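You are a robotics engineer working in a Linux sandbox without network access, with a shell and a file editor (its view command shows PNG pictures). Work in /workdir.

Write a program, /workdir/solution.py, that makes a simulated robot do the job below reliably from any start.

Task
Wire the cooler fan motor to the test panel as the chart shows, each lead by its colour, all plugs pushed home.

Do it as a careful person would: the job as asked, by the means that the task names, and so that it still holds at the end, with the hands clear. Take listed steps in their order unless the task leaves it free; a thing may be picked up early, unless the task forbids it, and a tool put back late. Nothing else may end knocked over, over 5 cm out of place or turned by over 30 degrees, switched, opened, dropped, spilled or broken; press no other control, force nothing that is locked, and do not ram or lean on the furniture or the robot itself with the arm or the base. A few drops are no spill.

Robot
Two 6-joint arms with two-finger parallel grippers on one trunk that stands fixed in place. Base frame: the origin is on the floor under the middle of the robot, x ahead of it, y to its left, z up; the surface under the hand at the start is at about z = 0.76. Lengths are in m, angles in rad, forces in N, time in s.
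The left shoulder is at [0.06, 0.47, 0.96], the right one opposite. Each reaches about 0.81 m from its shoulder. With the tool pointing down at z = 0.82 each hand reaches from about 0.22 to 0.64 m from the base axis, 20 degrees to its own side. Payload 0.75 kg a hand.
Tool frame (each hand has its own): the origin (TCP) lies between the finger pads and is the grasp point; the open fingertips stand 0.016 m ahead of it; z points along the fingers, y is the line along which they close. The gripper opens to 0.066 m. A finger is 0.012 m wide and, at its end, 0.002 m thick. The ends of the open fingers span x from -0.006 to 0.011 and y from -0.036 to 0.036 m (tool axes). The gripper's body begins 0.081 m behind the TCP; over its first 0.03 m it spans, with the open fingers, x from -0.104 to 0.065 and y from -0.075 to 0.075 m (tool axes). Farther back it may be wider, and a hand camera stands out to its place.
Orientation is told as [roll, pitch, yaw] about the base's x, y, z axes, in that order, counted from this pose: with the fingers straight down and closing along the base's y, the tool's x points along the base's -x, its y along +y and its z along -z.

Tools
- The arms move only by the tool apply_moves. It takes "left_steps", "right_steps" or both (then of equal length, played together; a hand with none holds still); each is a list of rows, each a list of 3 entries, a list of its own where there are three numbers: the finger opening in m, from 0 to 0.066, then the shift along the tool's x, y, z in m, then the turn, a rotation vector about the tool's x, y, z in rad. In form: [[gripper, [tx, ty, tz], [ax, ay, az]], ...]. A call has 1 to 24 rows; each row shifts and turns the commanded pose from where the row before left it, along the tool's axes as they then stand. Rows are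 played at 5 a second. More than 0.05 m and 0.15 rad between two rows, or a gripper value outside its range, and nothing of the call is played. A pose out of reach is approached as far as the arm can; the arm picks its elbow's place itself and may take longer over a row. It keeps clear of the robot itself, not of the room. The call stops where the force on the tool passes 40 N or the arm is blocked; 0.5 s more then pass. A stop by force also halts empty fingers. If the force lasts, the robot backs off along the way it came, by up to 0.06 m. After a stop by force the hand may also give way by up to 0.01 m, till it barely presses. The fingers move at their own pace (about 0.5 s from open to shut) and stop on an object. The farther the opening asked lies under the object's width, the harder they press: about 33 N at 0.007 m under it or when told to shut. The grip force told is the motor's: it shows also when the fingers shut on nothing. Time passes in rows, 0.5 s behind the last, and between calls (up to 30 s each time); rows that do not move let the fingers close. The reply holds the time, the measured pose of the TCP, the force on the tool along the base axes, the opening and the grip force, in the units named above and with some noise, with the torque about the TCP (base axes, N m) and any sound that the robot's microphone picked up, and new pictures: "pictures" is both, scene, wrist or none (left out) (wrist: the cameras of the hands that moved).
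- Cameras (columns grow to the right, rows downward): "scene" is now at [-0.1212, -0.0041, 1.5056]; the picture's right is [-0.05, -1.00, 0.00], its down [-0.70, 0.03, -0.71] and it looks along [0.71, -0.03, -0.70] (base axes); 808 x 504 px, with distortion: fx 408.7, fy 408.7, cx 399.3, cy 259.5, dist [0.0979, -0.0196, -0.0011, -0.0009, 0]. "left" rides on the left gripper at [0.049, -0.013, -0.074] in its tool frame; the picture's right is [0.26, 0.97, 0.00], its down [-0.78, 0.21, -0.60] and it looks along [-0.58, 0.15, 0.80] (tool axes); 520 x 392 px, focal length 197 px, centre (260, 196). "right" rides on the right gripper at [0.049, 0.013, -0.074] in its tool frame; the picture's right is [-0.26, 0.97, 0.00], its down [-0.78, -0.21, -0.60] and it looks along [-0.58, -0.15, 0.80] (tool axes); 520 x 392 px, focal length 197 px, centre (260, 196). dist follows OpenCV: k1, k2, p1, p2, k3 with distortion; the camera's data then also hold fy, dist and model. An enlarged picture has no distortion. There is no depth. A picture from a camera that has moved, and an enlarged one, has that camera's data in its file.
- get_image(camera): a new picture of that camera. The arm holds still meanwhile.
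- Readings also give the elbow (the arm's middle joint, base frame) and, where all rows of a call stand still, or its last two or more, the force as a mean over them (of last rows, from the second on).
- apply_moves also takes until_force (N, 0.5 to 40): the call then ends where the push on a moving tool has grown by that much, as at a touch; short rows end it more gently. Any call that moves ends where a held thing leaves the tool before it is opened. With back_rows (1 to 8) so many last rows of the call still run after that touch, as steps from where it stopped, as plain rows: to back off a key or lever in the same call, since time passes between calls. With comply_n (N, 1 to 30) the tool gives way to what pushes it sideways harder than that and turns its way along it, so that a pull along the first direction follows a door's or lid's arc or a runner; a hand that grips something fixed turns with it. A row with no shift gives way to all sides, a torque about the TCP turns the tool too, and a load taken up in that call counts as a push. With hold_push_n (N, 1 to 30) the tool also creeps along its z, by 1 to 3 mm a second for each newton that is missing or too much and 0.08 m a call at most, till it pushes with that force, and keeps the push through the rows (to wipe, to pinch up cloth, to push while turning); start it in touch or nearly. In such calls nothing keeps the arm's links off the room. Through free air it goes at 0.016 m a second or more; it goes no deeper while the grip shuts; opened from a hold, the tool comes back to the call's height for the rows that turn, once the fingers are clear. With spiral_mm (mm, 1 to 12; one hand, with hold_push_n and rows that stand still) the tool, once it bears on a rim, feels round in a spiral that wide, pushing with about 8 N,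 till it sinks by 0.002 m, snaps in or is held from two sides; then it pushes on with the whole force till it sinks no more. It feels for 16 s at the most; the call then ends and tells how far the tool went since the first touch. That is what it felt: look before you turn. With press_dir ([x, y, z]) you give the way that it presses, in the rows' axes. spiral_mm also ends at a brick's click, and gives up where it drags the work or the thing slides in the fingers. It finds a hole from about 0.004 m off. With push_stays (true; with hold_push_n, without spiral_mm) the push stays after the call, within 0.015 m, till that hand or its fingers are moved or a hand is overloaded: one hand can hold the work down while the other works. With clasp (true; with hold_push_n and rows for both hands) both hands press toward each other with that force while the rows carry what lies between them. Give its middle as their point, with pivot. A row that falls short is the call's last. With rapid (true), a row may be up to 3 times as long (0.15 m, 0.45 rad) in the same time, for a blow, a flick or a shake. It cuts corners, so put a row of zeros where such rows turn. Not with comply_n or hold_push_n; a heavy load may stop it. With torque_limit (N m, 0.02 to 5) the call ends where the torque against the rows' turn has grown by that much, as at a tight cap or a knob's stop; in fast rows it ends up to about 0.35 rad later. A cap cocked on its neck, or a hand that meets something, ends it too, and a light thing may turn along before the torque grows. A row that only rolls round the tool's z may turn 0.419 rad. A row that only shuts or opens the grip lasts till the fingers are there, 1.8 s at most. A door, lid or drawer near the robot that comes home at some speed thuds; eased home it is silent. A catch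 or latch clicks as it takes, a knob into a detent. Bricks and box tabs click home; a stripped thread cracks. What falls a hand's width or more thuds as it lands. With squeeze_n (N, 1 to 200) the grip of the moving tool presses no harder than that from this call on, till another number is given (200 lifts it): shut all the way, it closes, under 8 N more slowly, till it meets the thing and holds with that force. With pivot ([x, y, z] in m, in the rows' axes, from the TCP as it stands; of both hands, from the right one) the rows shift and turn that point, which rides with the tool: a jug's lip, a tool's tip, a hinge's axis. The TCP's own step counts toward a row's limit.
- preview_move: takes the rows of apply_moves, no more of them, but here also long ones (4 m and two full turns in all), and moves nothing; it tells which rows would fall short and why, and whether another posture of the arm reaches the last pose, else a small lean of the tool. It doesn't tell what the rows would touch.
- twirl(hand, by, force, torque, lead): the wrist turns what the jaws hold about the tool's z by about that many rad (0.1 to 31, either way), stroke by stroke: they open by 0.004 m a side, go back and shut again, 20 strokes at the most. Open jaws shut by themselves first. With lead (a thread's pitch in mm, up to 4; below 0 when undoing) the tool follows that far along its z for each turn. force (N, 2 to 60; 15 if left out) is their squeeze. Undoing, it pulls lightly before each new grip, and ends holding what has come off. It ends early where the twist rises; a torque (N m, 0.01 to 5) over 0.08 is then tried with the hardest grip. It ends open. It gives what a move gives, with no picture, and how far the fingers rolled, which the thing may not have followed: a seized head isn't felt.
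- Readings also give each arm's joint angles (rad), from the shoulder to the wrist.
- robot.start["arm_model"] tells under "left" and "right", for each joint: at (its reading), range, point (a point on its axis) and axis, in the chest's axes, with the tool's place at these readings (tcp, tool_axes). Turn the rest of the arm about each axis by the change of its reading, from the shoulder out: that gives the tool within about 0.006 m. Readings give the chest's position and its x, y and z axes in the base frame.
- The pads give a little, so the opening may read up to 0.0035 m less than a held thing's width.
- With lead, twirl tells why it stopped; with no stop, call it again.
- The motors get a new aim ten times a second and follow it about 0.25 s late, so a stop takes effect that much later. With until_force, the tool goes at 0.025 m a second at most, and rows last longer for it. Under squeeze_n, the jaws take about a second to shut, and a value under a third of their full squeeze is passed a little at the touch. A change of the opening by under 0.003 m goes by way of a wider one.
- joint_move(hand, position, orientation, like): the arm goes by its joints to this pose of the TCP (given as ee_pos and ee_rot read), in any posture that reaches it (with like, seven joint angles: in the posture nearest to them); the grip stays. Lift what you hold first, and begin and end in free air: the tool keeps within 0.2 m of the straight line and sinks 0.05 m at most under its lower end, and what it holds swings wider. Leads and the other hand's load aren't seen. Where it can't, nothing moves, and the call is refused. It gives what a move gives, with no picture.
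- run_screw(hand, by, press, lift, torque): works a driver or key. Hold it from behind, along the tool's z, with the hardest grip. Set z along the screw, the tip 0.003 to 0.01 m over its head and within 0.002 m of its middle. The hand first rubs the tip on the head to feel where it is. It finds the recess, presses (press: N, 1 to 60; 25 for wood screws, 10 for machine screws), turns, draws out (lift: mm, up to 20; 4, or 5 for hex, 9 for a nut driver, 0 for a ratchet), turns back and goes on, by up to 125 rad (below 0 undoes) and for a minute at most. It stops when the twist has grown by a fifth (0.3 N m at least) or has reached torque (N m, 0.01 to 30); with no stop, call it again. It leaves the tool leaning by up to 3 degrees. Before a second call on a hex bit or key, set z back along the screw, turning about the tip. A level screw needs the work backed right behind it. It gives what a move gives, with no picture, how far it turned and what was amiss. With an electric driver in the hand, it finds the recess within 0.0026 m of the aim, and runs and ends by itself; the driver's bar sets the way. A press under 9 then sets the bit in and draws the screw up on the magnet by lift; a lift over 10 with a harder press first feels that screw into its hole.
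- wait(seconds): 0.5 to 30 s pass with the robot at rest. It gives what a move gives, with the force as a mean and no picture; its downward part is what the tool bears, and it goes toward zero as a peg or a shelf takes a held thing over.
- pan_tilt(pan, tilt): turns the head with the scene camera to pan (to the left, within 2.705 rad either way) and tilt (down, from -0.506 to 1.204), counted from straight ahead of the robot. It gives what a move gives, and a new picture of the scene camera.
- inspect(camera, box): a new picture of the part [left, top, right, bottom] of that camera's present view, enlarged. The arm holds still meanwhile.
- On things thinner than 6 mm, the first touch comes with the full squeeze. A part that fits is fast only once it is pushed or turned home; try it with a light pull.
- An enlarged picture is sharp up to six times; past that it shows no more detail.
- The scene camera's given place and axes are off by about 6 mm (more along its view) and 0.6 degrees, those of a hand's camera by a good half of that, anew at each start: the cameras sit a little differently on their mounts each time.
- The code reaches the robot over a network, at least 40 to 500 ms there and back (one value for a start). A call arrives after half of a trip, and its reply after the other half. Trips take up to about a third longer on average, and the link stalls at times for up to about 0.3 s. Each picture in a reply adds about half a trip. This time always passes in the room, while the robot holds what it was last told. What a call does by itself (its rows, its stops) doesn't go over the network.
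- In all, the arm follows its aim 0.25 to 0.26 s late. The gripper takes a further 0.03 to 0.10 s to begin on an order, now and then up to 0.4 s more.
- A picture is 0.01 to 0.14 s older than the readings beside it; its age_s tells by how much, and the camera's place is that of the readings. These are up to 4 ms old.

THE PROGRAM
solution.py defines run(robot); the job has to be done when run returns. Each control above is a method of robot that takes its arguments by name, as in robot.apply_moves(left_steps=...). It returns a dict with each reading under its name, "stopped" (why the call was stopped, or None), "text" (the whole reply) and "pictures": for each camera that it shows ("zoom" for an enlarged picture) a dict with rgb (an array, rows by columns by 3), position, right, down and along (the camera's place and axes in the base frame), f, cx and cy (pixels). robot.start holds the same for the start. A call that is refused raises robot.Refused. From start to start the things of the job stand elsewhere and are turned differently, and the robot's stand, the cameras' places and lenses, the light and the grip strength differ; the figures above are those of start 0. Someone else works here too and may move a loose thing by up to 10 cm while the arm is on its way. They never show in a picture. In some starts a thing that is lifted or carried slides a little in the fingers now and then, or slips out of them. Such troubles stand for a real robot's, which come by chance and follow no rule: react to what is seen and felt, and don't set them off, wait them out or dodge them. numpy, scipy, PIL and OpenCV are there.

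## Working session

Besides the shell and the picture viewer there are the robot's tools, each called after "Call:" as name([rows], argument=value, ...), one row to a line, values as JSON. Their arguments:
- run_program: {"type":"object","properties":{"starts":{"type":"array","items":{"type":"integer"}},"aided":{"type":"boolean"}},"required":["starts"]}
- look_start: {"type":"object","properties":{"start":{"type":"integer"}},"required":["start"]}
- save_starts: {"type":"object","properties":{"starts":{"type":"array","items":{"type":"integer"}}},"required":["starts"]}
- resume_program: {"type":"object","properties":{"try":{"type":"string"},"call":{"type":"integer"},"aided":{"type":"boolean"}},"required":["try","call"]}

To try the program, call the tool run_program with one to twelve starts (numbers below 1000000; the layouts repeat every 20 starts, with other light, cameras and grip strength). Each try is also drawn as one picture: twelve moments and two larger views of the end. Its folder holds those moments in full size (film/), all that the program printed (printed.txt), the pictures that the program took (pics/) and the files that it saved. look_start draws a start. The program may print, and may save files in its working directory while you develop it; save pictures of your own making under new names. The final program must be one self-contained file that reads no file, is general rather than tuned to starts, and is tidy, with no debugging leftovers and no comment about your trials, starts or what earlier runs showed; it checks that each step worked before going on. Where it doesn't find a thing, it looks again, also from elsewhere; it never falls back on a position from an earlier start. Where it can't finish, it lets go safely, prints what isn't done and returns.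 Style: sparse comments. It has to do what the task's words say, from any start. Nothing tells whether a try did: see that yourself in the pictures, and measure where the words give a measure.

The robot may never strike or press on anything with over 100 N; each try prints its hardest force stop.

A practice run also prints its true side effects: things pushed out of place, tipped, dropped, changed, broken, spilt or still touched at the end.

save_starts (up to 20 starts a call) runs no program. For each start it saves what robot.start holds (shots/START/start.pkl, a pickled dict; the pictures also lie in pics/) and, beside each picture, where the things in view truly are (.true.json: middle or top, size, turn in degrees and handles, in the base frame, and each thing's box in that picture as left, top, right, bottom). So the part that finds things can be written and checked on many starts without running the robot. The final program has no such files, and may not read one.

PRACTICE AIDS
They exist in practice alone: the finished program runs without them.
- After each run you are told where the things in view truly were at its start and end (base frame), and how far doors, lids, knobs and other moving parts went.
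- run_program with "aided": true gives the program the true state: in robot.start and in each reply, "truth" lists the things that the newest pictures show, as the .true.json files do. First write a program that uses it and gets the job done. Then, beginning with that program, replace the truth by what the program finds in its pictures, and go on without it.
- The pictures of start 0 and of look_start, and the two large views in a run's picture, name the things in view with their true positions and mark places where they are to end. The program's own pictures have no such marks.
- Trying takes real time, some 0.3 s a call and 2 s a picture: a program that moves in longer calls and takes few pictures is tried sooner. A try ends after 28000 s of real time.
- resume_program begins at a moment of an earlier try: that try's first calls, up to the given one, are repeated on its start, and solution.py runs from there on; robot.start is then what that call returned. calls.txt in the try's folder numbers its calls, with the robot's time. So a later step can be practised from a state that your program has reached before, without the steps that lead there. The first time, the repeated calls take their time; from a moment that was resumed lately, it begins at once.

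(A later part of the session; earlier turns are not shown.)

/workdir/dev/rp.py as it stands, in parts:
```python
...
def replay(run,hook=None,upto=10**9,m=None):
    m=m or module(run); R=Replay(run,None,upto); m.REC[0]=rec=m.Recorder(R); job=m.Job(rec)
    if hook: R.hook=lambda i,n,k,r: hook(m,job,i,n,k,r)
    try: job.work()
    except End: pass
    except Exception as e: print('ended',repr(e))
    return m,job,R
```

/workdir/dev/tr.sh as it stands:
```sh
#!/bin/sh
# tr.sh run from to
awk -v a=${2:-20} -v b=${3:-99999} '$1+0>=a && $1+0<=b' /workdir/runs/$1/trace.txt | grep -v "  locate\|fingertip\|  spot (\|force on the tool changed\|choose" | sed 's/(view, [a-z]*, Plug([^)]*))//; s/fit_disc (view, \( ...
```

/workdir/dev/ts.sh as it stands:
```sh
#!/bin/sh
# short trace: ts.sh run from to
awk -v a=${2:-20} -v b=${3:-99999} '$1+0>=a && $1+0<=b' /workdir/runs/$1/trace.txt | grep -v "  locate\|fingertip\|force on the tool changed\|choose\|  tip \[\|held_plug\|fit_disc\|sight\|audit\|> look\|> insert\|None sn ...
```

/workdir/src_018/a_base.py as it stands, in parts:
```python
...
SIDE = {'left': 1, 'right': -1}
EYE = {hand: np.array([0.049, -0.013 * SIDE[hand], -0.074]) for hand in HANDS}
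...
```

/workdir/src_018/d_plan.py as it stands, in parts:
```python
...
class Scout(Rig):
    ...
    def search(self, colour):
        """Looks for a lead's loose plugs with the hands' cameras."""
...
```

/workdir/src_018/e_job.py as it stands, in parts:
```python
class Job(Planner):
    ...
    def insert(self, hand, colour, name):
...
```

View /workdir/pics/a.png

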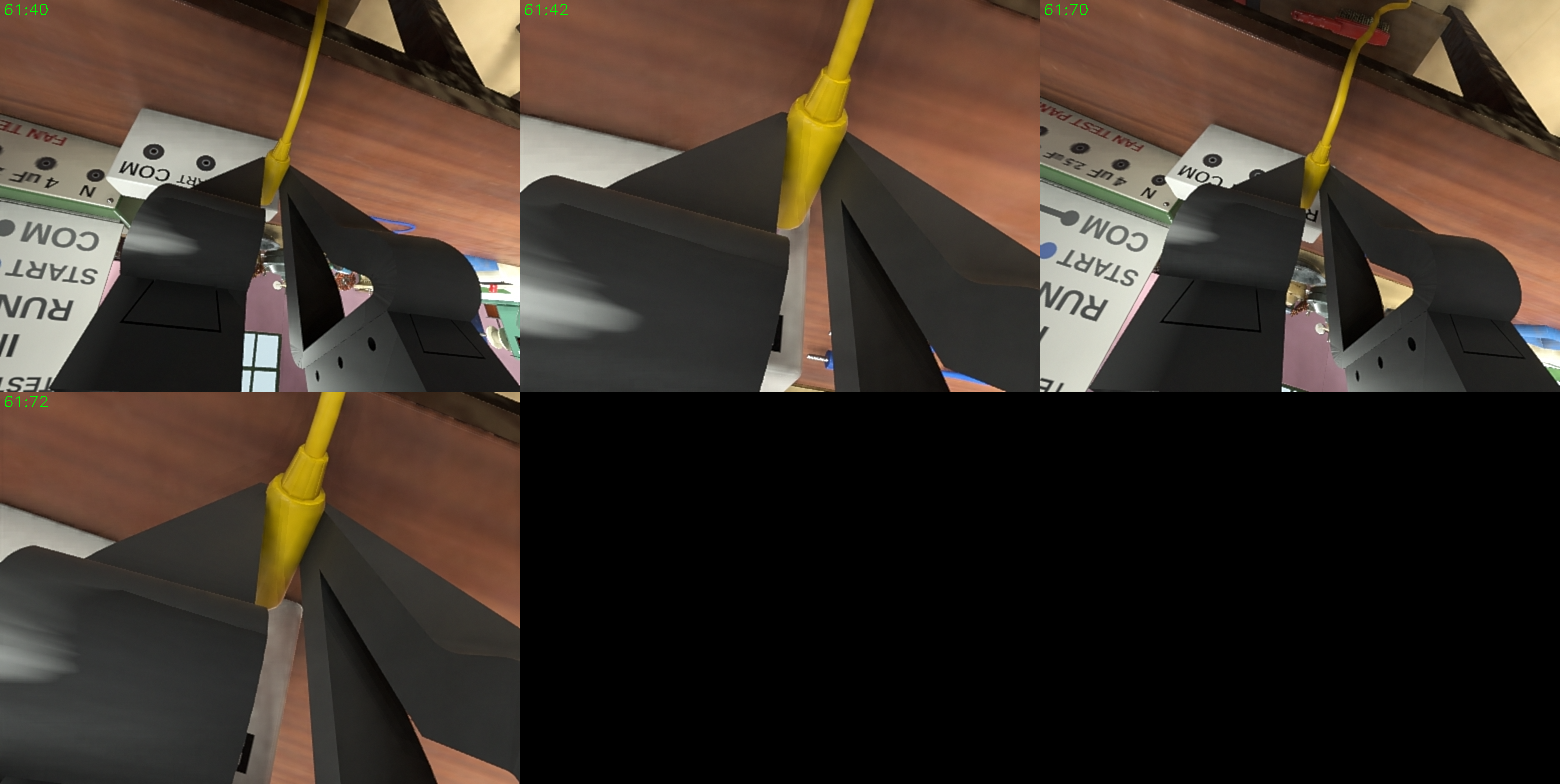

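```bash
cd /workdir && cat > dev/vs.py <<'EOF'
import re,glob,sys,numpy as np
R=[]
for f in sorted(glob.glob('runs/01[5-9]_*/trace.txt')+glob.glob('runs/02*/trace.txt')):
    L=open(f).read().split('\n'); hand=None
    for i,l in enumerate(L):
        m=re.search(r'> insert \((\w+), (\w+), ([^)]*)\)',l)
        if m: hand=m.groups()
        if 'fit_disc' in l and 'held_plug' in L[i-1]:
            t=re.findall(r'-> Plug\(\[([^]]*)\],\[([^]]*)\]',L[i-1])[0]; c=np.array(t[0].split(),float); a=np.array(t[1].split(),float)
            share=float(re.findall(r', ([\d.]+)\)$',l)[0]); reach=float(re.findall(r'\], (0\.00\d+)\) ->',l)[0])
            R.append((np.degrees(np.arcsin(a[2])),reach,share,hand[0]=='left',f[5:-10],l.split()[0]))
for lo in range(4,44,4):
    for reach in (0.008,0.004):
        s=[r for r in R if lo<=r[0]<lo+4 and r[1]==reach]
        if s: print(lo,reach,len(s),'share',np.percentile([r[2] for r in s],[0,10,50,90]).round(2),'seen %.2f'%np.mean([r[2]>0.25 for r in s]),s[-1][4:])
EOF
python3 dev/vs.py; cat dev/lg.py
```

```text
4 0.004 1 share [0.6 0.6 0.6 0.6] seen 1.00 ('015_start22', '65')
8 0.008 9 share [0.   0.08 0.55 0.76] seen 0.78 ('018_start69', '236')
8 0.004 11 share [0.   0.12 0.6  0.65] seen 0.82 ('018_start69', '238')
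12 0.008 20 share [0.28 0.42 0.56 0.65] seen 1.00 ('018_start76', '361')
12 0.004 20 share [0.38 0.47 0.56 0.65] seen 1.00 ('018_start76', '363')
16 0.008 35 share [0.   0.4  0.55 0.65] seen 0.97 ('018_start76', '603')
16 0.004 36 share [0.   0.46 0.55 0.61] seen 0.97 ('018_start76', '605')
20 0.008 54 share [0.12 0.42 0.57 0.7 ] seen 0.96 ('018_start76', '162')
20 0.004 58 share [0.2  0.45 0.51 0.62] seen 0.97 ('018_start76', '585')
24 0.008 108 share [0.22 0.45 0.55 0.71] seen 0.97 ('018_start76', '767')
24 0.004 102 share [0.2  0.45 0.55 0.62] seen 0.98 ('018_start76', '769')
28 0.008 28 share [0.3  0.42 0.54 0.6 ] seen 1.00 ('018_start76', '733')
28 0.004 25 share [0.38 0.42 0.5  0.6 ] seen 1.00 ('018_start76', '420')
32 0.008 15 share [0.35 0.4  0.42 0.62] seen 1.00 ('018_start76', '649')
32 0.004 17 share [0.3  0.36 0.42 0.52] seen 1.00 ('018_start76', '651')
36 0.008 4 share [0.38 0.41 0.55 0.67] seen 1.00 ('018_start76', '437')
36 0.004 3 share [0.38 0.38 0.38 0.5 ] seen 1.00 ('018_start64', '351')
40 0.008 2 share [0.35 0.37 0.44 0.51] seen 1.00 ('016_start45', '506')
40 0.004 1 share [0.38 0.38 0.38 0.38] seen 1.00 ('016_start45', '508')
import pickle,cv2,numpy as np,sys
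def load(run):
    import glob
    d=glob.glob(f'/workdir/runs/{run}')[0] if '_' in run else None
    s,L=pickle.load(open(d+'/log.pkl','rb')); return s,L
def pic(L,i):
    p=list(L[i-1][2]['pictures'].values())[0]; return cv2.imdecode(p['rgb'],1)[:,:,::-1].copy()
def mont(ims,cols,w,out='/workdir/pics/a.png'):
    h=max(int(i.shape[0]*w/i.shape[1]) for i,_ in ims); T=[]
    for i,t in ims:
        c=np.zeros((h,w,3),np.uint8); j=cv2.resize(i,(w,int(i.shape[0]*w/i.shape[1])),interpolation=cv2.INTER_AREA); c[:j.shape[0]]=j; cv2.putText(c,str(t),(3,14),0,0.5,(0,255,0),1); T.append(c)
    while len(T)%cols: T.append(T[0]*0)
    cv2.imwrite(out,np.vstack([np.hstack(T[k:k+cols]) for k in range(0,len(T),cols)]))
if __name__=='__main__':
    cols,w=int(sys.argv[1]),int(sys.argv[2]); ims=[]
    for a in sys.argv[3:]:
        if '_' in a: s,L=load(a); name=a[9:]
        elif '-' in a:
            lo,hi=map(int,a.split('-')); ims+=[(pic(L,i),f'{name}:{i}') for i in range(lo,min(hi,len(L))+1) if not isinstance(L[i-1][2],str) and L[i-1][2]['pictures']]
        else: ims.append((pic(L,int(a)),f'{name}:{a}'))
    mont(ims,cols,w)
```

```bash
cd /workdir && python3 dev/lg.py 4 390 018_start69 236 238 018_start76 361 363 767 769 018_start61 44 74 116 118 120; dev/tr.sh 018_start69 230 240 | cut -c1-150; grep -n "fit_disc" runs/016_start41/trace.txt | awk -F'->' '{print $1 $2}' | sed 's/(view.*\], 0.00/ /' | awk '$NF+0<0.3' | head
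```

```text
 232 held_plug -> Plug([-1.1 0.4 12.1],[-0.98 -0. 0.17],0.80)
 232 > insert (left, black, COM)
 232 approach (left, COM) -> (0.1745, [1.2537 0.4603 1.7194 -0.4398 0.9282 1.4113])
 234 sight (view, 1) -> {}
 236 held_plug -> Plug([-1.5 -0.3 11.5],[-0.99 0. 0.17],0.78)
 236 disc [0.326 0.0655 0.802 ] 0.0080) -> ([0.326 0.0658 0.8022], 0.7500)
 238 held_plug -> Plug([-1.6 -0.1 11.8],[-0.99 -0. 0.17],0.86)
 238 disc [0.3261 0.0656 0.802 ] 0.0040) -> ([0.3261 0.0656 0.8022], 0.6500)
 240 tip [-5.8 -1.4 0.7] F [-6.3 7.3 0.8] [90]
39:  47   fit_disc  80)  ([0.3196 0.0879 0.8019], 0.2750)
41:  49   fit_disc  40)  ([0.3195 0.0879 0.8019], 0.2750)
117: 130   fit_disc  80)  ([0.3206 0.0481 0.802 ], 0.2250)
119: 132   fit_disc  40)  ([0.3206 0.0484 0.8013], 0.2000)
142: 153   fit_disc  80)  ([0.3205 0.0486 0.7932], 0.1250)
144: 155   fit_disc  40)  ([0.3205 0.0485 0.8018], 0.2000)
167: 176   fit_disc  80)  ([0.3206 0.0484 0.8017], 0.2750)
169: 178   fit_disc  40)  ([0.3205 0.0484 0.8012], 0.2000)
```

View /workdir/pics/a.png

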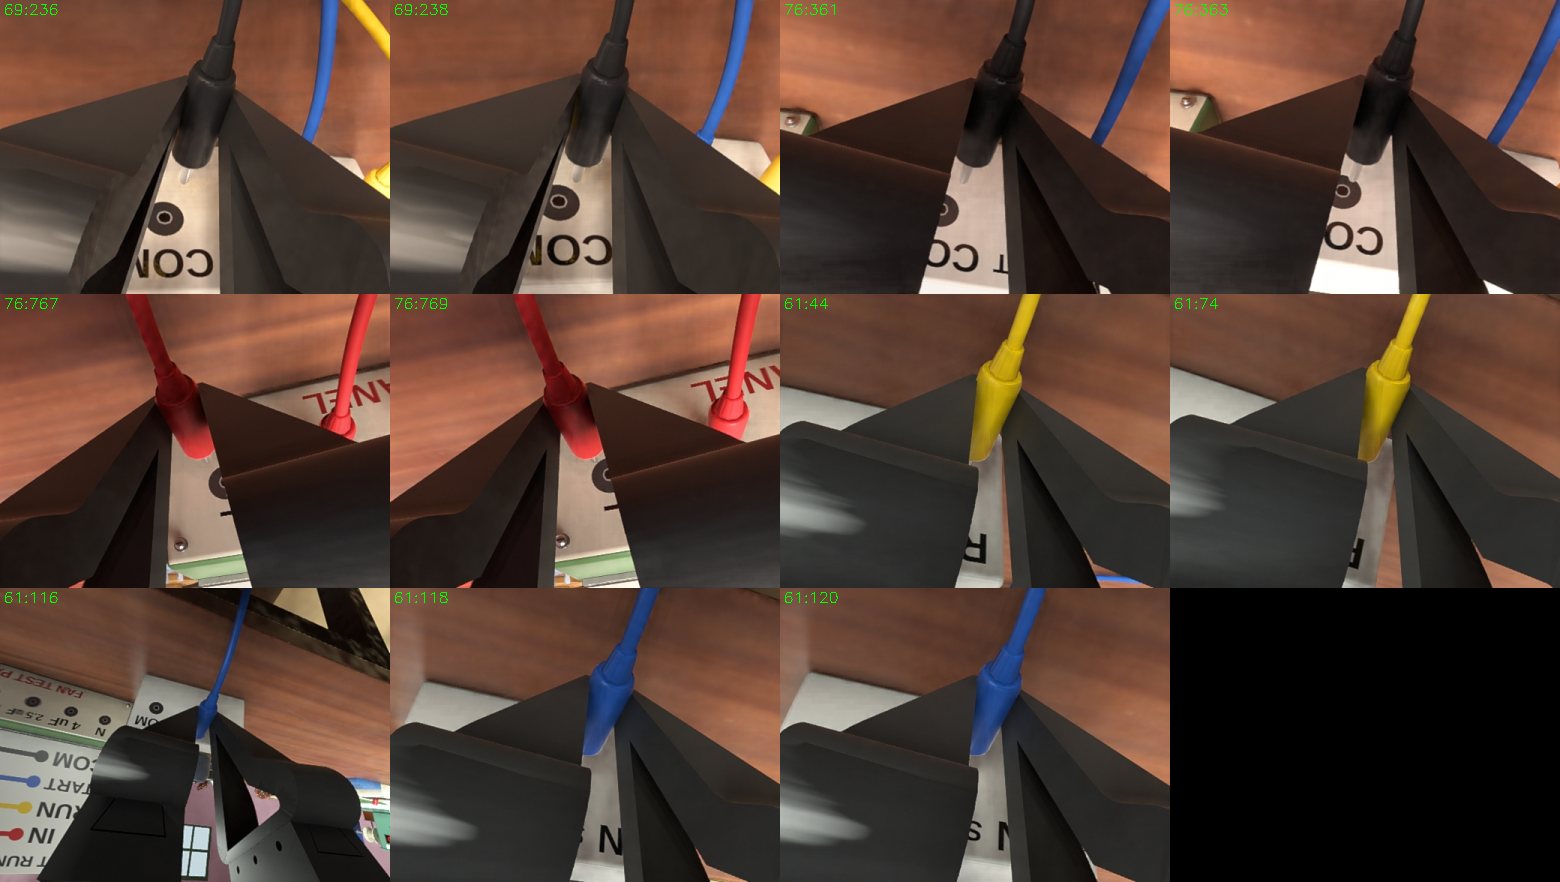

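```bash
cd /workdir && cat dev/rp.py; cat dev/ds2.py; for s in 62 63 64 65 69 70 76; do echo "== $s"; grep -h "UNITS\|make_room" runs/018_start$s/trace.txt | cut -c1-100 | tr '\n' ';'; echo; done
```

```text
import sys; sys.path.insert(0,'/workdir/dev')
from lg import *
import glob, types
class End(BaseException): pass
class Replay:
    class Refused(Exception): pass
    def __init__(s,run,hook=None,upto=10**9):
        s.start,s.L=load(run); s.i=0; s.hook=hook; s.upto=upto
    def __getattr__(s,name):
        def call(**k):
            if s.i>=min(len(s.L),s.upto): raise End
            n,kk,r=s.L[s.i]; s.i+=1
            if n!=name: print('replay diverged at',s.i,n,name); raise End
            if isinstance(r,str): raise s.Refused(r)
            r=dict(r,pictures={c:dict(p,rgb=cv2.imdecode(p['rgb'],1)) for c,p in r.get('pictures',{}).items()})
            if s.hook: s.hook(s.i,n,kk,r)
            return r
        return call
def module(run):
    m=types.ModuleType('sol'); path=f'/workdir/runs/{run}/solution.py' if '_' in run else run
    exec(compile(open(path).read(),path,'exec'),m.__dict__); return m
def replay(run,hook=None,upto=10**9,m=None):
    m=m or module(run); R=Replay(run,None,upto); m.REC[0]=rec=m.Recorder(R); job=m.Job(rec)
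    if hook: R.hook=lambda i,n,k,r: hook(m,job,i,n,k,r)
    try: job.work()
    except End: pass
    except Exception as e: print('ended',repr(e))
    return m,job,R
import sys; sys.path.insert(0,'/workdir/dev')
from rp import *
import numpy as np
def pack(v): return dict(v.__dict__,image=v.image.astype(np.uint8),masks={})
run=sys.argv[1]; m=module(run); out=[]; last={}
def hook(m,job,i,n,k,r): last.update(i=i,r=r)
_z=m.Job.zoom
def zoom(s,*a): last['v']=v=_z(s,*a); return v
m.Job.zoom=zoom
_s=m.Job.spot
def spot(s,hand,colour,plug,reach):
    res=None
    try: res=_s(s,hand,colour,plug,reach); return res
    finally: out.append(('spot',run,last['i'],colour,pack(last['v']),tuple(plug),res and tuple(res[1]),[t for t in last['r'].get('truth',[]) if t['name']==colour+' banana plug']))
m.Job.spot=spot
_h=m.held_plug
def held(v,colour,guess):
    res=_h(v,colour,guess); out.append(('held',run,last['i'],colour,pack(v),tuple(guess),tuple(res),[t for t in last['r'].get('truth',[]) if t['name']==colour+' banana plug'])); return res
m.held_plug=held
replay(run,hook,m=m,upto=int(sys.argv[2]) if len(sys.argv)>2 else 10**9)
pickle.dump(out,open(f'/workdir/dev/ds_{run}.pkl','wb')); print(run,len(out))
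== 62
 423   UNITS coo(376,146|-88); 423 > make_room (motor); 455   UNITS coo(409,147|-88); 455 > make_room (panel); 479   UNITS coo(409,147|-88);
== 63
 387   UNITS coo(428,194|-87); 387 > make_room (motor); 412   UNITS coo(443,195|-87); 412 > make_room (panel); 435   UNITS coo(443,195|-87);
== 64
 442   UNITS ; 442 > make_room (motor); 445   UNITS ; 445 > make_room (panel); 448   UNITS ;
== 65
 347   UNITS coo(513,187|-83); 347 > make_room (motor); 350   UNITS coo(513,187|-83); 350 > make_room (panel); 353   UNITS coo(513,187|-83);
== 69
 329   UNITS fan(390,-148|-85); 329 > make_room (motor); 362   UNITS fan(390,-148|-85); 362 > make_room (panel); 396   UNITS fan(424,-145|-86);
== 70
 341   UNITS ; 341 > make_room (motor); 374   UNITS ; 374 > make_room (panel); 399   UNITS ;
== 76
 789   UNITS fan(407,-160|-86); 789 > make_room (motor); 820   UNITS fan(407,-160|-86); 820 > make_room (panel); 849   UNITS fan(428,-159|-86);
```

```bash
cd /workdir && cat > dev/vs2.py <<'EOF'
import sys; sys.path.insert(0,'/workdir/dev')
from rp import *
import re
for run in sys.argv[1:]:
    m,job,R=replay(run,upto=20)
    S={'left':[],'right':[]}; L=open(f'runs/{run}/trace.txt').read().split('\n')
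    for i,l in enumerate(L):
        k=re.search(r'> insert \((\w+), ',l)
        if k: hand=k.group(1)
        if 'fit_disc' in l and '0.0080' in l: S[hand].append(float(re.findall(r', ([\d.]+)\)$',l)[0]))
    for h in S:
        mo=job.world.x[job.world.part[h,'mount']]
        print(run,h[0],'out %.1f'%(-1e3*m.SIDE[h]*(m.EYE[h][1]+mo[1])),'x %.1f z %.1f'%(1e3*mo[0],1e3*mo[2]),'share %.2f'%np.median(S[h]) if S[h] else '',flush=True)
EOF
ls runs | grep "018_\|016_" | xargs -P2 -n5 python3 dev/vs2.py | sort -k4 -n; dev/tr.sh 018_start62 423 479 | cut -c1-100 | awk 'NR%2==0'; grep LEAD runs/018_start62/trace.txt | tail -4 | cut -c1-200
```

```text
the right arm did not get through
018_start69 l out 7.3 x -0.7 z 1.9 share 0.68
016_start54 l out 8.1 x -3.3 z -0.2 share 0.80
016_start53 r out 8.9 x -0.1 z -2.7 share 0.75
018_start70 l out 9.6 x 5.4 z -7.3 share 0.65
016_start43 l out 9.7 x -1.7 z -3.5 share 0.65
018_start62 l out 9.8 x -8.8 z 2.7 share 0.62
018_start62 r out 10.1 x -3.6 z 1.3 share 0.65
016_start42 l out 10.2 x -1.7 z 2.9 share 0.64
016_start46 l out 10.6 x 0.7 z -0.9 share 0.65
018_start65 l out 11.1 x 0.2 z 5.3 share 0.60
016_start55 r out 11.5 x 5.4 z -1.8 share 0.57
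016_start50 r out 11.6 x -0.6 z -5.6 share 0.60
016_start54 r out 11.8 x -2.4 z -0.1 share 0.56
018_start65 r out 11.8 x 0.2 z -3.3 share 0.59
018_start63 r out 12.2 x 1.6 z 3.6 share 0.50
016_start56 l out 12.4 x 0.7 z -4.1 share 0.60
016_start41 r out 12.5 x -2.1 z 4.3 share 0.60
018_start64 r out 12.5 x -3.4 z -3.6 share 0.60
016_start49 l out 12.6 x -0.2 z -5.6 share 0.53
018_start69 r out 12.6 x -1.3 z -1.0 share 0.53
016_start45 r out 12.7 x 0.5 z 1.4 share 0.47
016_start56 r out 12.7 x -2.3 z 1.6 share 0.57
018_start61 r out 12.8 x 2.9 z -0.8 share 0.50
016_start44 r out 12.9 x 1.3 z -2.8 share 0.57
016_start43 r out 13.0 x 0.0 z 0.0 share 0.60
016_start50 l out 13.4 x 0.4 z 2.2 share 0.55
016_start42 r out 13.6 x 1.2 z -2.4 share 0.57
016_start46 r out 13.7 x 2.9 z -7.2 share 0.60
018_start70 r out 13.7 x 1.7 z 0.4 share 0.45
016_start44 l out 13.8 x 1.9 z -2.8 share 0.50
018_start64 l out 13.8 x -6.1 z 2.1 share 0.45
016_start53 l out 14.3 x -0.7 z 2.7 share 0.45
018_start63 l out 14.3 x -5.4 z 2.1 share 0.50
016_start41 l out 14.4 x -6.0 z 4.3 share 0.25
016_start45 l out 14.4 x 2.7 z -8.4 share 0.55
018_start76 r out 14.6 x 1.6 z -1.1 share 0.45
016_start55 l out 15.0 x 2.5 z -5.0 share 0.44
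018_start76 l out 15.5 x -1.0 z 1.0 share 0.49
016_start49 r out 15.8 x 4.6 z -5.3 share 0.45
018_start61 l out 19.6 x 1.1 z -2.4 share 0.00
 423 UNITS coo(376,146|-88)
 423 LEAD yel (197,140,52) (274,182,42) (279,-102,46) (292,-104,42)
 423 LEAD bla (188,88,16) (236,8,26) (276,102,42) (293,22,42)
 423 next_lead () -> None
 426 tip [tcp [289.8 142.6 823.1] F [-1.3 1.6 3.6]
 428 tip [tcp [295.2 142.1 822.7] F [-2.2 5.6 2.8]
 430 tip [tcp [301.8 142. 824.1] F [-1.9 4.7 2.8]
 432 tip [tcp [302.6 139.5 822.9] F [-5.8 2.9 0.7]
 434 tip [tcp [302.9 141.3 821.2] F [-7.1 -6.7 -1.9]
 436 tip [tcp [303.1 142.9 822.2] F [-10. -6.6 -7.6]
 438 tip [tcp [302.9 144.5 822.4] F [-17.1 1.1 -6.5]
 440 tip [tcp [309.8 141.5 827.3] F [-18.1 2. -2.7]
 442 tip [tcp [317.8 141.5 828. ] F [-17.8 -1. 1.5]
 444 tip [tcp [321.6 144.3 823.5] F [-17. 2.9 2.4]
 446 tip [tcp [329.9 144.4 823.7] F [-19.3 5.3 2.9]
 448 tip [tcp [335.5 143. 823.1] F [-21.1 4.7 4.5]
 450 tip [tcp [335.6 142.8 820.8] F [-0.8 3.4 3.1]
 455 TRUTH bla(317,22,42|90) bla(333,103,42|91) blu(315,-62,42|90) blu(332,143,42|90) red(315,-188,4
 455 LEAD red (180,-189,45) (185,-219,32) (291,-188,42) (292,-146,42)
 455 LEAD blu (200,105,41) (261,-51,41) (291,-62,42) (308,142,42)
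 455 socketed (view, COM) -> Plug([335.5 101.9 802. ],[1. 0.05 0. ],0.85)
 455 audit () -> None
 455 > make_room (panel)
 459 tip [tcp [309. -82.6 821.7] F [-0.8 -1.1 4. ]
 461 tip [tcp [314.6 -84.3 821.4] F [-1.3 -3.3 2.7]
 463 tip [tcp [317.4 -83.8 821.1] F [-3.9 -6.6 1.9]
 465 tip [tcp [317.5 -82.8 820.7] F [-7. 1.3 1.7]
 467 tip [tcp [317.6 -82.8 820.6] F [-10. 6.5 -0.1]
 469 tip [tcp [317.5 -82.9 820.4] F [-13.7 5.7 -3.6]
 471 tip [tcp [317.6 -83.1 820.6] F [-14.6 13.9 -6.3]
 473 ! stopped in row 2 (right hand): the arm was blocked (hand on something outside); the commanded
 474 tip [tcp [317.4 -83.4 819.7] F [-0.9 -2.6 3.7]
 479 TRUTH bla(317,22,42|90) bla(333,103,42|91) blu(315,-62,42|90) blu(332,143,42|90) red(316,-188,4
 479 LEAD red (180,-189,45) (185,-219,32) (292,-188,42) (292,-146,42)
 479 LEAD blu (204,111,53) (261,-51,41) (291,-62,42) (308,142,42)
 479 socketed (view, COM) -> Plug([335.4 101.9 802. ],[1. 0.05 0. ],0.85)
 479 audit () -> None
 479   LEAD red (180,-189,45) (185,-219,32) (292,-188,42) (292,-146,42)
 479   LEAD yel (223,142,53) (279,-101,46) (292,-104,41) (306,182,42)
 479   LEAD blu (204,111,53) (261,-51,41) (291,-62,42) (308,142,42)
 479   LEAD bla (214,96,14) (237,9,24) (293,22,42) (309,102,42)
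```

```bash
cd /workdir && cat > dev/bb2.py <<'EOF'
import re,glob,sys,numpy as np
for f in sorted(sum([glob.glob(f'runs/{a}_*/trace.txt') for a in sys.argv[1:]],[])):
    L=open(f).read().split('\n'); cur=None; out=[]
    for l in L:
        m=re.search(r'> hang \((\w+), (\w+), ([^,]*), ([^)]*)\)',l)
        if m: cur=m.groups()
        if 'TRUTH' in l and cur:
            P=[tuple(map(int,x)) for x in re.findall(cur[1][:3]+r'\((-?\d+),(-?\d+),(-?\d+)\|(-?\d+)\)',l)]
            A=[p for p in P if 38<=p[2]<=46]; B=[p for p in P if p not in A]
            out.append('%s%s A%s B%s'%(cur[1][:3],'' if cur[3]=='0' else '*',A[0][:2] if A else '-',','.join(str(b[:3]) for b in B) or '?')); cur=None
    print(f[5:16],' | '.join(out).replace(', ',','))
EOF
python3 dev/bb2.py 016 018
```

```text
016_start41 yel A(306,90) B(277,-67,6) | blu A- B(272,-96,6),(303,167,7) | bla A(382,-61) B(299,41,6) | bla* A(383,-60) B(300,31,6) | bla* A(383,-61) B(298,42,6) | bla A(383,-61) B(300,40,6) | bla* A(383,-61) B(302,32,6) | bla* A(382,-61) B(353,-19,6) | bla A(382,-61) B(313,49,6) | bla* A(382,-61) B(298,55,6) | bla* A(383,-61) B(314,47,6) | bla A(383,-61) B(310,51,6) | bla* A(383,-61) B(313,52,6)
016_start42 yel A(297,183) B(278,1,6) | blu A(299,143) B(309,-66,6) | bla A(317,22) B(247,105,6) | red A(316,-146) B(293,-344,6)
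016_start43 yel A(349,230) B(268,-31,6) | blu A(351,191) B(299,25,6) | bla A(335,78) B(290,160,6) | red A(306,-87) B(291,-237,6)
016_start44 yel A(495,145) B(405,-35,6) | bla A(491,-25) B(427,94,6) | blu A- B(418,55,26),(505,264,7) | blu A- B(383,-20,8),(412,227,7) | blu* A- B(386,-24,16),(475,241,6)
016_start45 yel A(431,217) B(357,12,6) | yel* A(431,217) B(296,58,9) | yel* A(431,217) B(363,30,6) | blu A(436,177) B(370,-48,6) | bla A(411,51) B(358,181,7) | yel A(431,217) B(351,81,10) | yel* A(431,217) B(340,99,11)
016_start46 yel A(388,225) B(332,-7,6) | blu A(388,185) B(312,-8,6) | bla A(381,63) B(330,150,6)
016_start49 blu A(330,103) B(286,-106,6) | bla A(307,-49) B(264,33,6)
016_start50 yel A(328,164) B(268,-29,6) | blu A(324,124) B(268,-71,8) | bla A(325,-12) B(273,83,6)
016_start53 yel A(318,236) B(276,-36,6) | blu A(323,196) B(272,7,6) | bla A(324,61) B(269,157,6)
016_start54 yel A(310,171) B(269,-33,6) | blu A(312,131) B(268,-79,6) | bla A(333,4) B(270,93,6)
016_start55 yel A(384,251) B(289,-33,6) | blu A(380,211) B(278,61,6) | bla A(374,72) B(329,141,7)
016_start56 yel A(326,114) B(263,-81,6) | yel* A(326,114) B(261,-70,6) | yel* A(326,114) B(290,-96,6) | blu A(323,74) B(253,-113,6) | bla A- B(273,38,6),(307,-61,9) | bla* A(324,-62) B(269,13,7) | yel A(326,111) B(282,-32,12) | yel* A(326,111) B(264,-23,13)
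018_start61 yel A- B(205,114,-481),(229,90,-481),(243,139,-482),(256,143,11),(257,143,11) | yel* A- B(258,171,-752),(274,146,-754) | blu A- B(178,79,-735),(247,80,-754) | bla A(309,10) B(254,-152,9)
018_start62 yel A(298,183) B(249,-97,6) | blu A(299,143) B(266,-56,6) | bla A(316,22) B(306,126,6) | bla* A(300,103) B(311,12,6)
018_start63 yel A(349,230) B(277,-10,6) | blu A(351,190) B(275,9,6) | bla A(336,78) B(283,160,7) | red A(305,-87) B(358,-230,6)
018_start64 blu A(492,105) B(412,-39,6) | yel A(493,145) B(449,16,6) | yel* A(494,145) B(422,-29,8) | bla A(490,-25) B(438,79,6)
018_start65 yel A(431,217) B(355,22,6) | blu A(436,177) B(374,-7,6) | bla A(413,42) B(345,124,6)
018_start69 blu A(331,104) B(274,-107,6) | bla A(307,-49) B(263,37,6)
018_start70 yel A(328,164) B(253,-34,6) | blu A(323,124) B(257,-85,6) | bla A(325,-12) B(275,86,6)
018_start76 yel A(326,113) B(256,-91,6) | blu A(323,73) B(246,-141,6) | bla A(325,-62) B(274,34,6) | bla* A(326,28) B(315,-65,6)
```

```bash
cd /workdir && for s in 62 64 65 76; do echo "== $s"; dev/ts.sh 018_start$s 20 | grep -v "next_lead\|LEAD\|UNITS\|  *td -> -0.00\|tip \[" | cut -c1-105; done
```

```text
== 62
 23 > pick (yellow, 0.8 left t16 s0 [291.1 301.1 765.8],[0.11 -0.99 0. ],0.95) RUN))
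 31 > hang (left, yellow, RUN, 0)
 58 push (left, RUN, 0.0000, 0.0003) -> True
 64 > pick (yellow, 1.1 right t26 s0 [250.3 -94. 765.8],[0.05 -1. -0. ],0.98) OUT))
 74 > lay (right, yellow)
 84 > pick (yellow, 4.6 right t21 s24 [269.5 -160.5 765.8],[0.95 0.32 -0. ],1.00) OUT))
 112 push (right, OUT, 0.0000, 0.0003) -> True
 118 > pick (blue, 0.8 left t21 s0 [456.9 312.2 765.8],[0.22 -0.97 0. ],0.98) START))
 126 > hang (left, blue, START, 0)
 154 push (left, START, 0.1745, 0.0003) -> True
 160 > pick (blue, 1.1 right t26 s12 [267.5 -53.7 765.8],[0.14 -0.99 -0. ],0.99) 2.5 uF))
 164 STRAYS 170 blocking 0 t>=10 h 30-44
 194 push (right, 2.5 uF, 0.0000, 0.0003) -> True
 200 > pick (black, 1.8 right t26 s0 [427.4 -286.7 765.9],[-0.46 0.89 0. ],0.99) N))
 209 > hang (right, black, N, 0)
 238 push (right, N, 0.1745, 0.0003) -> True
 244 > search (black)
 247 > unplug (N)
 263 ! None pop 
 264 pull (left, N) -> True
 266 > hang (left, black, COM, 0.0300)
 292 push (left, COM, 0.0000, 0.0003) -> True
 298 > pick (black, 3.2 left t26 s36 [311.7 12.9 765.8],[0.66 -0.76 0. ],0.89) N))
 306 > lay (left, black)
 310 td -> 0.0049
 316 > pick (black, 0.6 left t26 s0 [305.2 269.6 765.9],[0.97 0.25 0. ],0.95) N))
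 345 push (left, N, 0.0000, 0.0003) -> True
 351 > pick (red, 2.1 right t26 s24 [247. -234.9 765.8],[0.2 0.98 0. ],0.97) IN))
 383 push (right, IN, 0.0000, 0.0003) -> True
 389 > pick (red, 1.9 right t26 s-24 [306.2 -219.1 765.8],[0.79 0.61 -0. ],0.99) L))
 417 push (right, L, 0.0000, 0.0003) -> True
 423 > make_room (motor)
 455 > make_room (panel)
 473 ! stopped in row 2 (right hand): the arm was blocked (hand on something outside); the commanded pose
== 64
 23 > pick (blue, 0.4 left t21 s0 [438.6 141.9 765.8],[0.39 -0.92 -0. ],0.93) START))
 28 td -> 0.0003
 31 > hang (left, blue, START, 0)
 58 push (left, START, 0.0000, 0.0003) -> True
 64 > pick (blue, 2.4 right t26 s24 [404.8 -38.2 765.8],[0.17 -0.99 -0. ],0.95) 2.5 uF))
 70 td -> 0.0153
 76 > pick (blue, 4.4 right t26 s36 [404.9 -38.3 765.8],[0.17 -0.98 -0. ],0.95) 2.5 uF))
 82 td -> 0.0003
 106 push (right, 2.5 uF, 0.0000, 0.0003) -> True
 112 > search (yellow)
 115 > pick (yellow, 1.5 left t16 s0 [448.9 217.4 765.9],[-0.48 -0.88 0. ],0.65) RUN))
 117 spot SETBACK the yellow plug is not where it was seen
 121 > search (yellow)
 124 > pick (yellow, 3.3 left t16 s12 [448.7 217.2 765.9],[-0.48 -0.87 0. ],0.65) RUN))
 132 > hang (left, yellow, RUN, 0)
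 158 push (left, RUN, 0.0000, 0.0003) -> True
 164 > search (yellow)
 167 > pick (yellow, 6.2 right t26 s24 [312.5 76.2 765.8],[0.87 -0.49 -0. ],0.74) OUT))
 169 spot SETBACK the yellow plug is not where it was seen
 173 > search (yellow)
 176 > pick (yellow, 8.7 right t26 s36 [312.4 76.4 765.8],[0.87 -0.49 -0. ],0.76) OUT))
 178 spot SETBACK the yellow plug is not where it was seen
 182 > search (yellow)
 185 > unplug (RUN)
 201 ! None pop 
 202 pull (left, RUN) -> True
 204 > hang (left, yellow, RUN, 0.0300)
 230 push (left, RUN, 0.0000, 0.0003) -> True
 236 > search (yellow)
 239 > pick (yellow, 12.3 left t26 s0 [417.4 -29.1 765.8],[-0.12 -0.99 -0. ],0.86) None))
 244 td -> 0.0001
 247 > lay (left, yellow)
 255 > search (yellow)
 258 > pick (yellow, 0.3 right t26 s0 [354.4 -92.1 765.8],[0.41 -0.91 0. ],0.97) OUT))
 286 push (right, OUT, 0.0000, 0.0003) -> True
 292 > pick (black, 2.1 right t26 s0 [589.2 -358.3 765.8],[-0.35 0.94 0. ],0.93) N))
 300 > hang (right, black, N, 0)
 327 > regrip (right, N)
 331 push (right, N, 0.3491, 0.0003) -> True
 337 > pick (black, 0.4 left t36 s0 [429.3 75.5 765.8],[0.88 0.48 -0. ],0.96) COM))
 366 push (left, COM, 0.0000, 0.0003) -> True
 372 > pick (red, 0.9 right t26 s0 [386.5 -336.1 765.9],[-0.04 1. -0. ],0.85) IN))
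 401 push (right, IN, -0.1745, 0.0003) -> True
 407 > pick (red, 0.2 right t26 s0 [424.8 -306.9 765.8],[0.81 -0.58 -0. ],0.98) L))
 436 push (right, L, 0.0000, 0.0003) -> True
 442 > make_room (motor)
 445 > make_room (panel)
== 65
 23 > pick (yellow, 1.1 left t21 s12 [399.5 275.1 765.9],[-0.6 -0.8 0. ],0.87) RUN))
 31 > hang (left, yellow, RUN, 0)
 60 > regrip (left, RUN)
 69 push (left, RUN, 0.0000, 0.0003) -> True
 75 > pick (yellow, 3.4 right t26 s36 [354.8 23.5 765.8],[0.39 -0.92 -0. ],0.92) OUT))
 82 td -> 0.0109
 88 > pick (yellow, 5.8 left t26 s0 [354.8 23.5 765.8],[0.39 -0.92 -0. ],0.91) OUT))
 117 ! stopped in row 2 (left hand): the arm was blocked; the commanded pose is now the measured one snap
 118 push (left, OUT, -0.5236, 0.0003) -> True
 124 > pick (blue, 0.6 left t21 s0 [488.3 378.1 765.8],[0.57 -0.82 -0. ],0.98) START))
 132 > hang (left, blue, START, 0)
 161 push (left, START, 0.1745, 0.0003) -> True
 167 > pick (blue, 1.6 right t26 s24 [373.2 -5.3 765.8],[0.53 -0.85 -0. ],1.00) 2.5 uF))
 172 td -> 0.0007
 196 push (right, 2.5 uF, 0.0000, 0.0003) -> True
 202 > pick (black, 1.1 right t26 s0 [482.5 -331.8 765.9],[0.47 0.88 -0. ],0.91) N))
 210 > hang (right, black, N, 0)
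 237 push (right, N, 0.1745, 0.0003) -> True
 243 > pick (black, 3.3 left t26 s0 [344.4 120.7 765.8],[0.77 0.64 -0. ],0.96) COM))
 272 push (left, COM, -0.1745, 0.0003) -> True
 278 > pick (red, 0.8 right t26 s0 [347. -234.3 765.8],[0.18 0.98 0. ],0.91) IN))
 306 push (right, IN, -0.1745, 0.0003) -> True
 312 > pick (red, 0.3 right t26 s0 [410.2 -223.8 765.8],[0.92 -0.4 -0.01],1.00) L))
 341 push (right, L, -0.1745, 0.0003) -> True
 347 > make_room (motor)
 350 > make_room (panel)
== 76
 23 > pick (yellow, 0.6 left t16 s0 [303.5 185.5 765.8],[0.53 -0.85 -0. ],0.89) RUN))
 31 > hang (left, yellow, RUN, 0)
 58 push (left, RUN, 0.0000, 0.0003) -> True
 64 > pick (yellow, 1.8 right t26 s-12 [253.8 -91.6 765.8],[0.4 -0.92 -0. ],0.94) OUT))
 94 push (right, OUT, 0.0000, 0.0003) -> True
 100 > pick (blue, 0.8 left t21 s0 [457.2 237.1 765.8],[-0.28 -0.96 0. ],1.00) START))
 108 > hang (left, blue, START, 0)
 136 push (left, START, 0.0000, 0.0003) -> True
 142 > pick (blue, 5.2 right t26 s-12 [243.8 -140.9 765.8],[0.01 -1. -0. ],0.86) 2.5 uF))
 147 STRAYS 41 blocking 0 t>=10 h 26-36
 180 > regrip (right, 2.5 uF)
 188 push (right, 2.5 uF, 0.0000, 0.0003) -> True
 194 > pick (black, 1.1 right t26 s0 [439.8 -369. 765.9],[-0.38 0.92 -0. ],0.96) N))
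 203 > hang (right, black, N, 0)
 231 > regrip (right, N)
 240 push (right, N, 0.0000, 0.0003) -> True
 246 > pick (black, 0.4 left t21 s0 [271.2 29.8 765.8],[0.79 0.61 -0. ],0.97) COM))
 274 push (left, COM, 0.0000, 0.0003) -> False
 294 ! stopped in row 2 (left hand): the arm was blocked; the commanded pose is now the measured one None
 295 push (left, COM, 0.0000, 0.0008) -> False
 317 ! stopped in row 2 (left hand): the arm was blocked; the commanded pose is now the measured one None
 318 push (left, COM, 0.0000, -0.0010) -> False
 338 push (left, COM, 0.0000, 0.0020) -> False
 357 ! stopped in row 2 (left hand): the arm was blocked; the commanded pose is now the measured one None
 358 push (left, COM, 0.0000, -0.0020) -> False
 377 push (left, COM, 0.0000, 0.0003) -> False
 378 > lay (left, black)
 386 > pick (black, 1.8 left t26 s-12 [312.3 -14.5 765.8],[0.99 -0.1 0. ],0.97) COM))
 415 push (left, COM, 0.0000, 0.0003) -> False
 434 push (left, COM, 0.0000, 0.0008) -> False
 456 push (left, COM, 0.0000, -0.0010) -> False
 479 push (left, COM, 0.0000, 0.0020) -> False
 503 ! stopped in row 2 (left hand): the arm was blocked; the commanded pose is now the measured one None
 504 push (left, COM, 0.0000, -0.0020) -> False
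 526 push (left, COM, 0.0000, 0.0003) -> False
 527 > lay (left, black)
 529 td -> 0.0008
 535 > unplug (N)
 550 ! None pop 
 551 pull (right, N) -> True
 553 > hang (right, black, COM, 0.0300)
 580 push (right, COM, 0.1745, 0.0003) -> False
 599 ! stopped in row 2 (right hand): the arm was blocked; the commanded pose is now the measured one Non
 600 push (right, COM, 0.1745, 0.0008) -> False
 621 > regrip (right, COM)
 631 push (right, COM, 0.1745, -0.0010) -> True
 637 > pick (black, 0.8 right t26 s12 [310.9 -66.4 765.9],[0.87 -0.5 0. ],0.93) N))
 665 push (right, N, 0.1745, 0.0003) -> False
 684 push (right, N, 0.1745, 0.0008) -> False
 704 > regrip (right, N)
 712 push (right, N, 0.1745, -0.0010) -> True
 718 > pick (red, 1.2 right t26 s0 [264.6 -395.4 765.9],[-0.12 0.99 0. ],0.99) IN))
 749 push (right, IN, -0.1745, 0.0003) -> True
 755 > pick (red, 0.3 right t26 s0 [307.9 -353.7 765.8],[0.86 -0.51 -0. ],1.00) L))
 783 push (right, L, 0.0000, 0.0003) -> True
 789 > make_room (motor)
 814 ! stopped in row 2 (left hand): the arm was blocked (hand on something outside); the commanded pose 
 820 > make_room (panel)
 843 ! stopped in row 2 (right hand): the force on the tool passed its limit at 40 N (the readings are fr
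```

```bash
cd /workdir && W=120 dev/tr.sh 018_start76 246 300 | cut -c1-120; W=120 dev/tr.sh 018_start76 600 632 | cut -c1-120; python3 dev/lg.py 4 390 018_start76 254 259 261 277 279 397 399 565 567 602 604 649
```

```text
 246 TRUTH bla(274,34,6|88) bla(325,-62,42|90) blu(323,73,42|90) blu(331,-145,42|90) red(269,-391,6|90) red(312,-386,6|9
 246 audit () -> None
 246 next_lead () -> black
 246 loose_plugs (black, ) -> (Plug([271.2 29.8 765.8],[0.79 0.61 -0. ],0.97))
 246 > pick (black, Plan(0.4 left t21 s0 Plug([271.2 29.8 765.8],[0.79 0.61 -0. ],0.97) COM))
 252 touch_down (left, [0.2681 0.0283 0.7789], R) -> -0.0005
 255 held_plug -> Plug([-3. 0.8 15.2],[-0.92 -0. 0.4 ],0.81)
 255 > insert (left, black, COM)
 255 approach (left, COM) -> (0.0000, [1.3683 0.5162 1.7025 -0.8206 0.9025 1.7484])
 257 sight (view, 1) -> {4 uF}
 259 held_plug -> Plug([-5.6 1. 17.2],[-0.88 0.02 0.48],0.90)
 259 disc [0.332 0.0295 0.802 ] 0.0080) -> ([0.332 0.0297 0.8022], 0.5500)
 261 held_plug -> Plug([-2.8 1.6 16.8],[-0.88 0.02 0.47],0.87)
 261 disc [0.332 0.0296 0.802 ] 0.0040) -> ([0.332 0.0295 0.802 ], 0.5000)
 263 tip [-4.9 0.2 0.2] F [-0.7 3.4 2.3] [95]
 264 tip [-1.9 1.7 -0.1] F [-3.1 6.4 2.2] [95]
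 265 tip [0.2 -1.6 0.6] F [-3.1 7.2 2.6] [95]
 266 tip [3. 0. 0.9] F [-0.8 1.6 0.9] [95]
 267 tip [5.1 1.4 0.6] F [-3.1 5.2 1.8] [95]
 268 tip [5. 0.5 0.2] F [-4.6 5.1 3.8] [95]
 269 tip [5.2 0.5 0. ] F [-7.1 5.8 3.6] [95]
 270 tip [5.2 0.3 -0.1] F [-10.5 5. 4.5] [95]
 271 tip [5.3 0.3 -0.2] F [-13.6 8.6 4.3] [95]
 272 tip [5.4 0.2 -0.4] F [-15.8 6.1 3.5] [95]
 273 tip [5.5 -0.1 -0.6] F [-19.6 9.6 3.6] [95]
 274 tip [5. -0. -1.] F [-2.1 4.7 1.8] [95]
 274 push (left, COM, 0.0000, 0.0003) -> False
 277 held_plug -> Plug([-8.7 1.8 21.6],[-0.87 0.04 0.49],0.86)
 277 disc [0.332 0.0296 0.802 ] 0.0080) -> ([0.332 0.0294 0.8022], 0.5500)
 279 held_plug -> Plug([-6.7 0.7 17.8],[-0.9 0.01 0.44],0.73)
 279 disc [0.3323 0.0294 0.802 ] 0.0040) -> ([0.3323 0.0292 0.802 ], 0.5500)
 281 tip [-3.4 -0.7 3.8] F [-0.4 1.8 3.1] [94]
 282 tip [-0.9 0.4 1.1] F [-2.2 2.7 2.6] [94]
 283 tip [1.6 1.9 0.4] F [-3.2 6.8 3. ] [94]
 284 tip [3.8 0.2 -0. ] F [-2. 6.6 1.8] [94]
 285 tip [6.5 -0.6 0.3] F [-3.1 7.4 2.8] [94]
 286 tip [8.6 -0.6 0.7] F [-3.4 6.8 2.3] [94]
 287 tip [8.8 -2. -0.4] F [-4.3 8.1 2.5] [94]
 288 tip [9. -2.3 -0.9] F [-4.2 -1.6 3.4] [94]
 289 tip [8.9 -2.4 -1.6] F [-9.2 4.2 0.2] [94]
 290 tip [9.1 -2.6 -2. ] F [-9.8 -2.5 2.5] [94]
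 291 tip [9.2 -2.3 -2.4] F [-12.5 -3.4 2.3] [95]
 292 tip [9.4 -2. -2.7] F [-13.7 -7.6 0.6] [96]
 293 tip [9.6 -2.1 -2.7] F [-17.1 -3.2 0.4] [96]
 294 ! stopped in row 2 (left hand): the arm was blocked; the commanded pose is now the measured one None 
 294 tip [9.1 -2.3 -2.9] F [-0.3 0.5 0.4] [96]
 295 tip [9. -1.8 -3.5] F [-2.4 5.9 1.3] [96]
 295 push (left, COM, 0.0000, 0.0008) -> False
 298 held_plug -> Plug([-4. 1.2 15.3],[-0.9 0.02 0.44],0.81)
 298 disc [0.3323 0.0293 0.802 ] 0.0080) -> ([0.3323 0.0296 0.8022], 0.4500)
 300 held_plug -> Plug([-5.6 0.8 16.8],[-0.89 0.03 0.46],0.83)
 300 disc [0.3326 0.0296 0.802 ] 0.0040) -> ([0.3325 0.0293 0.8019], 0.4750)
 600 tip [3.3 2.5 -0.8] F [-2.3 -2.7 2.2] [90]
 600 push (right, COM, 0.1745, 0.0008) -> False
 603 held_plug -> Plug([0.7 -0.6 17.6],[-0.94 -0.01 0.34],0.76)
 603 disc [0.335 0.0269 0.802 ] 0.0080) -> ([0.335 0.0269 0.8022], 0.5000)
 605 held_plug -> Plug([1.2 -0.6 17.3],[-0.94 -0.01 0.34],0.69)
 605 disc [0.3352 0.0269 0.802 ] 0.0040) -> ([0.3352 0.0266 0.8017], 0.6000)
 607 tip [-4.5 1.8 1.6] F [-0.7 -1.8 2.9] [90]
 608 tip [-2.7 1.1 0.4] F [-0.5 0.8 2. ] [90]
 609 tip [0. 0.1 0.2] F [-1.1 -0.9 3.1] [90]
 610 tip [2.1 -0.8 -1.4] F [-1.6 -0.3 2.9] [90]
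 611 tip [3.3 -1.8 -3.5] F [-2.9 -8.1 1.6] [90]
 612 tip [4.9 -1.1 -2.7] F [-4.1 -7.6 1.2] [90]
 613 tip [6.3 -0.4 -2.5] F [-4.2 -8. 0.2] [89]
 614 tip [7.3 -0.4 -2.4] F [-6.3 -7.6 0. ] [89]
 615 tip [7.9 -0.6 -2.5] F [-4.3 -1.8 0. ] [89]
 616 tip [11.1 -1.2 -1.9] F [-7.4 -5.7 -1.6] [88]
 617 tip [11.5 -1.2 -2. ] F [-9.1 -6.1 -0.5] [88]
 618 tip [11.9 -1.3 -2. ] F [-10.5 -4.8 -2.8] [88]
 619 tip [12.7 -1.2 -2. ] F [-12.6 -5. -1.8] [87]
 620 tip [13.1 -1.5 -2.1] F [-14.1 -4.9 -2.4] [87]
 621 tip [13. -0.9 -1.7] F [1.3 5.2 0.2] [87]
 621 > regrip (right, COM)
 624 tip [12.7 -0.7 -1.3] F [-2.7 -1.5 -0.2] [89]
 625 tip [12.7 -0.9 -1.4] F [-6.2 -1.5 -2.1] [89]
 626 tip [12.9 -0.9 -1.4] F [-9. -1.7 -2. ] [89]
 627 tip [13. -1. -1.5] F [-9.8 1. -1.7] [89]
 628 tip [13.4 -1.1 -1.6] F [-14.9 -6.9 -1.7] [88]
 629 tip [17.3 -2.3 -1.7] F [-15.8 1.1 -0.9] [88]
 630 ! None snap 
 630 tip [19.8 -3. -1.6] F [-16.8 -5.8 -0.3] [87]
 631 tip [19.4 -2. -1.7] F [2.8 9.7 2. ] [89]
 631 push (right, COM, 0.1745, -0.0010) -> TrueTraceback (most recent call last):
  File "/workdir/dev/lg.py", line 20, in <module>
    else: ims.append((pic(L,int(a)),f'{name}:{a}'))
                      ~~~^^^^^^^^^^
  File "/workdir/dev/lg.py", line 7, in pic
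    p=list(L[i-1][2]['pictures'].values())[0]; return cv2.imdecode(p['rgb'],1)[:,:,::-1].copy()
      ~~~~~~~~~~~~~~~~~~~~~~~~~~~~~~~~~~~~^^^
IndexError: list index out of range
```

```bash
cd /workdir && cat dev/g6.py; (for s in 76 62 63 64 65 69 70 61; do echo 018_start$s; done | xargs -P2 -L1 python3 dev/ds2.py > /tmp/ds.log 2>&1 &); python3 dev/lg.py 4 390 018_start76 255 259 261 277 279 399 401 566-570 603 605 649
```

```text
import sys,pickle,glob,time; import numpy as np
src=''.join(open('src/'+f).read() for f in ('a_base.py','b_vision.py'))
old="return ramp((np.minimum(r, g) - b) / top, 0.26, 0.44) * ramp(g / (r + 1), 0.58, 0.7)"
variants={
 'base':[],
 'sat':[(old,"return ramp((np.minimum(r, g) - b) / (g + 8), 0.4, 0.58) * ramp(g / (r + 1), 0.45, 0.58)")],
 'free':[("fits = [(fit.score + 0.08, fit) for fit in same]","fits = [(fit.score + 0.08 if colour == 'black' else fit.score - 0.15, fit) for fit in same]")],
 'mid':[("0.002, 0.02, 0.025])","0.002, 0.02, 0.025 if colour == 'black' else 0.07])")],
 'f1':[("('grey', 'dark') else 0.2","('grey', 'dark') else 0.1")],
 'f0':[("('grey', 'dark') else 0.2","('grey', 'dark') else 0.0")],
}
for name in sys.argv[2:]:
    s=src
    for part in name.split('+'):
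        for a,b in variants[part]: assert a in s,a; s=s.replace(a,b)
    G={}; exec(s,G); globals().update({k:v for k,v in G.items() if not k.startswith('__')})
    def unpack(d):
        v=View.__new__(View); v.__dict__=dict(d,image=d['image'].astype(np.float32),masks={}); return v
    E=[];o=[];S=[]
    for f in sorted(glob.glob('dev/ds_01[5-9]*.pkl')):
        for kind,run,i,colour,v,guess,res,T in pickle.load(open(f,'rb')):
            if kind!='held' or colour not in sys.argv[1] or not T: continue
            v=unpack(v); guess=Plug(*guess)
            if guess.score==0: held=guess; o.append('|'+run[-2:]+':')
            t=min(T,key=lambda t:norm(np.array(t['centre'])-v.tool[0]))
            if norm(np.array(t['centre'])-v.tool[0])>0.03: continue
            fit=held_plug(v,colour,held)
            if fit.score>max(0.5,min(held.score-0.15,0.7)): held=fit
            e=np.degrees(-np.arcsin((v.tool[1]@held.axis)[2]))-(90-t['tilt']); E.append(e); S.append(fit.score); o.append('%.0f'%e)
    E=np.array(E); print(name,len(E),'score %.2f mean %.1f med|e| %.1f >2.5: %d >4: %d'%(np.mean(S),E.mean(),np.median(abs(E)),(abs(E)>2.5).sum(),(abs(E)>4).sum()),' '.join(o))Traceback (most recent call last):
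  File "/workdir/dev/lg.py", line 20, in <module>
    else: ims.append((pic(L,int(a)),f'{name}:{a}'))
                      ~~~^^^^^^^^^^
  File "/workdir/dev/lg.py", line 7, in pic
    p=list(L[i-1][2]['pictures'].values())[0]; return cv2.imdecode(p['rgb'],1)[:,:,::-1].copy()
      ~~~~~~~~~~~~~~~~~~~~~~~~~~~~~~~~~~~~^^^
IndexError: list index out of range
```

```bash
cd /workdir && python3 dev/lg.py 3 520 018_start76 255-261 277-279 399-401 603-605 649-649
```

```text
(no output)
```

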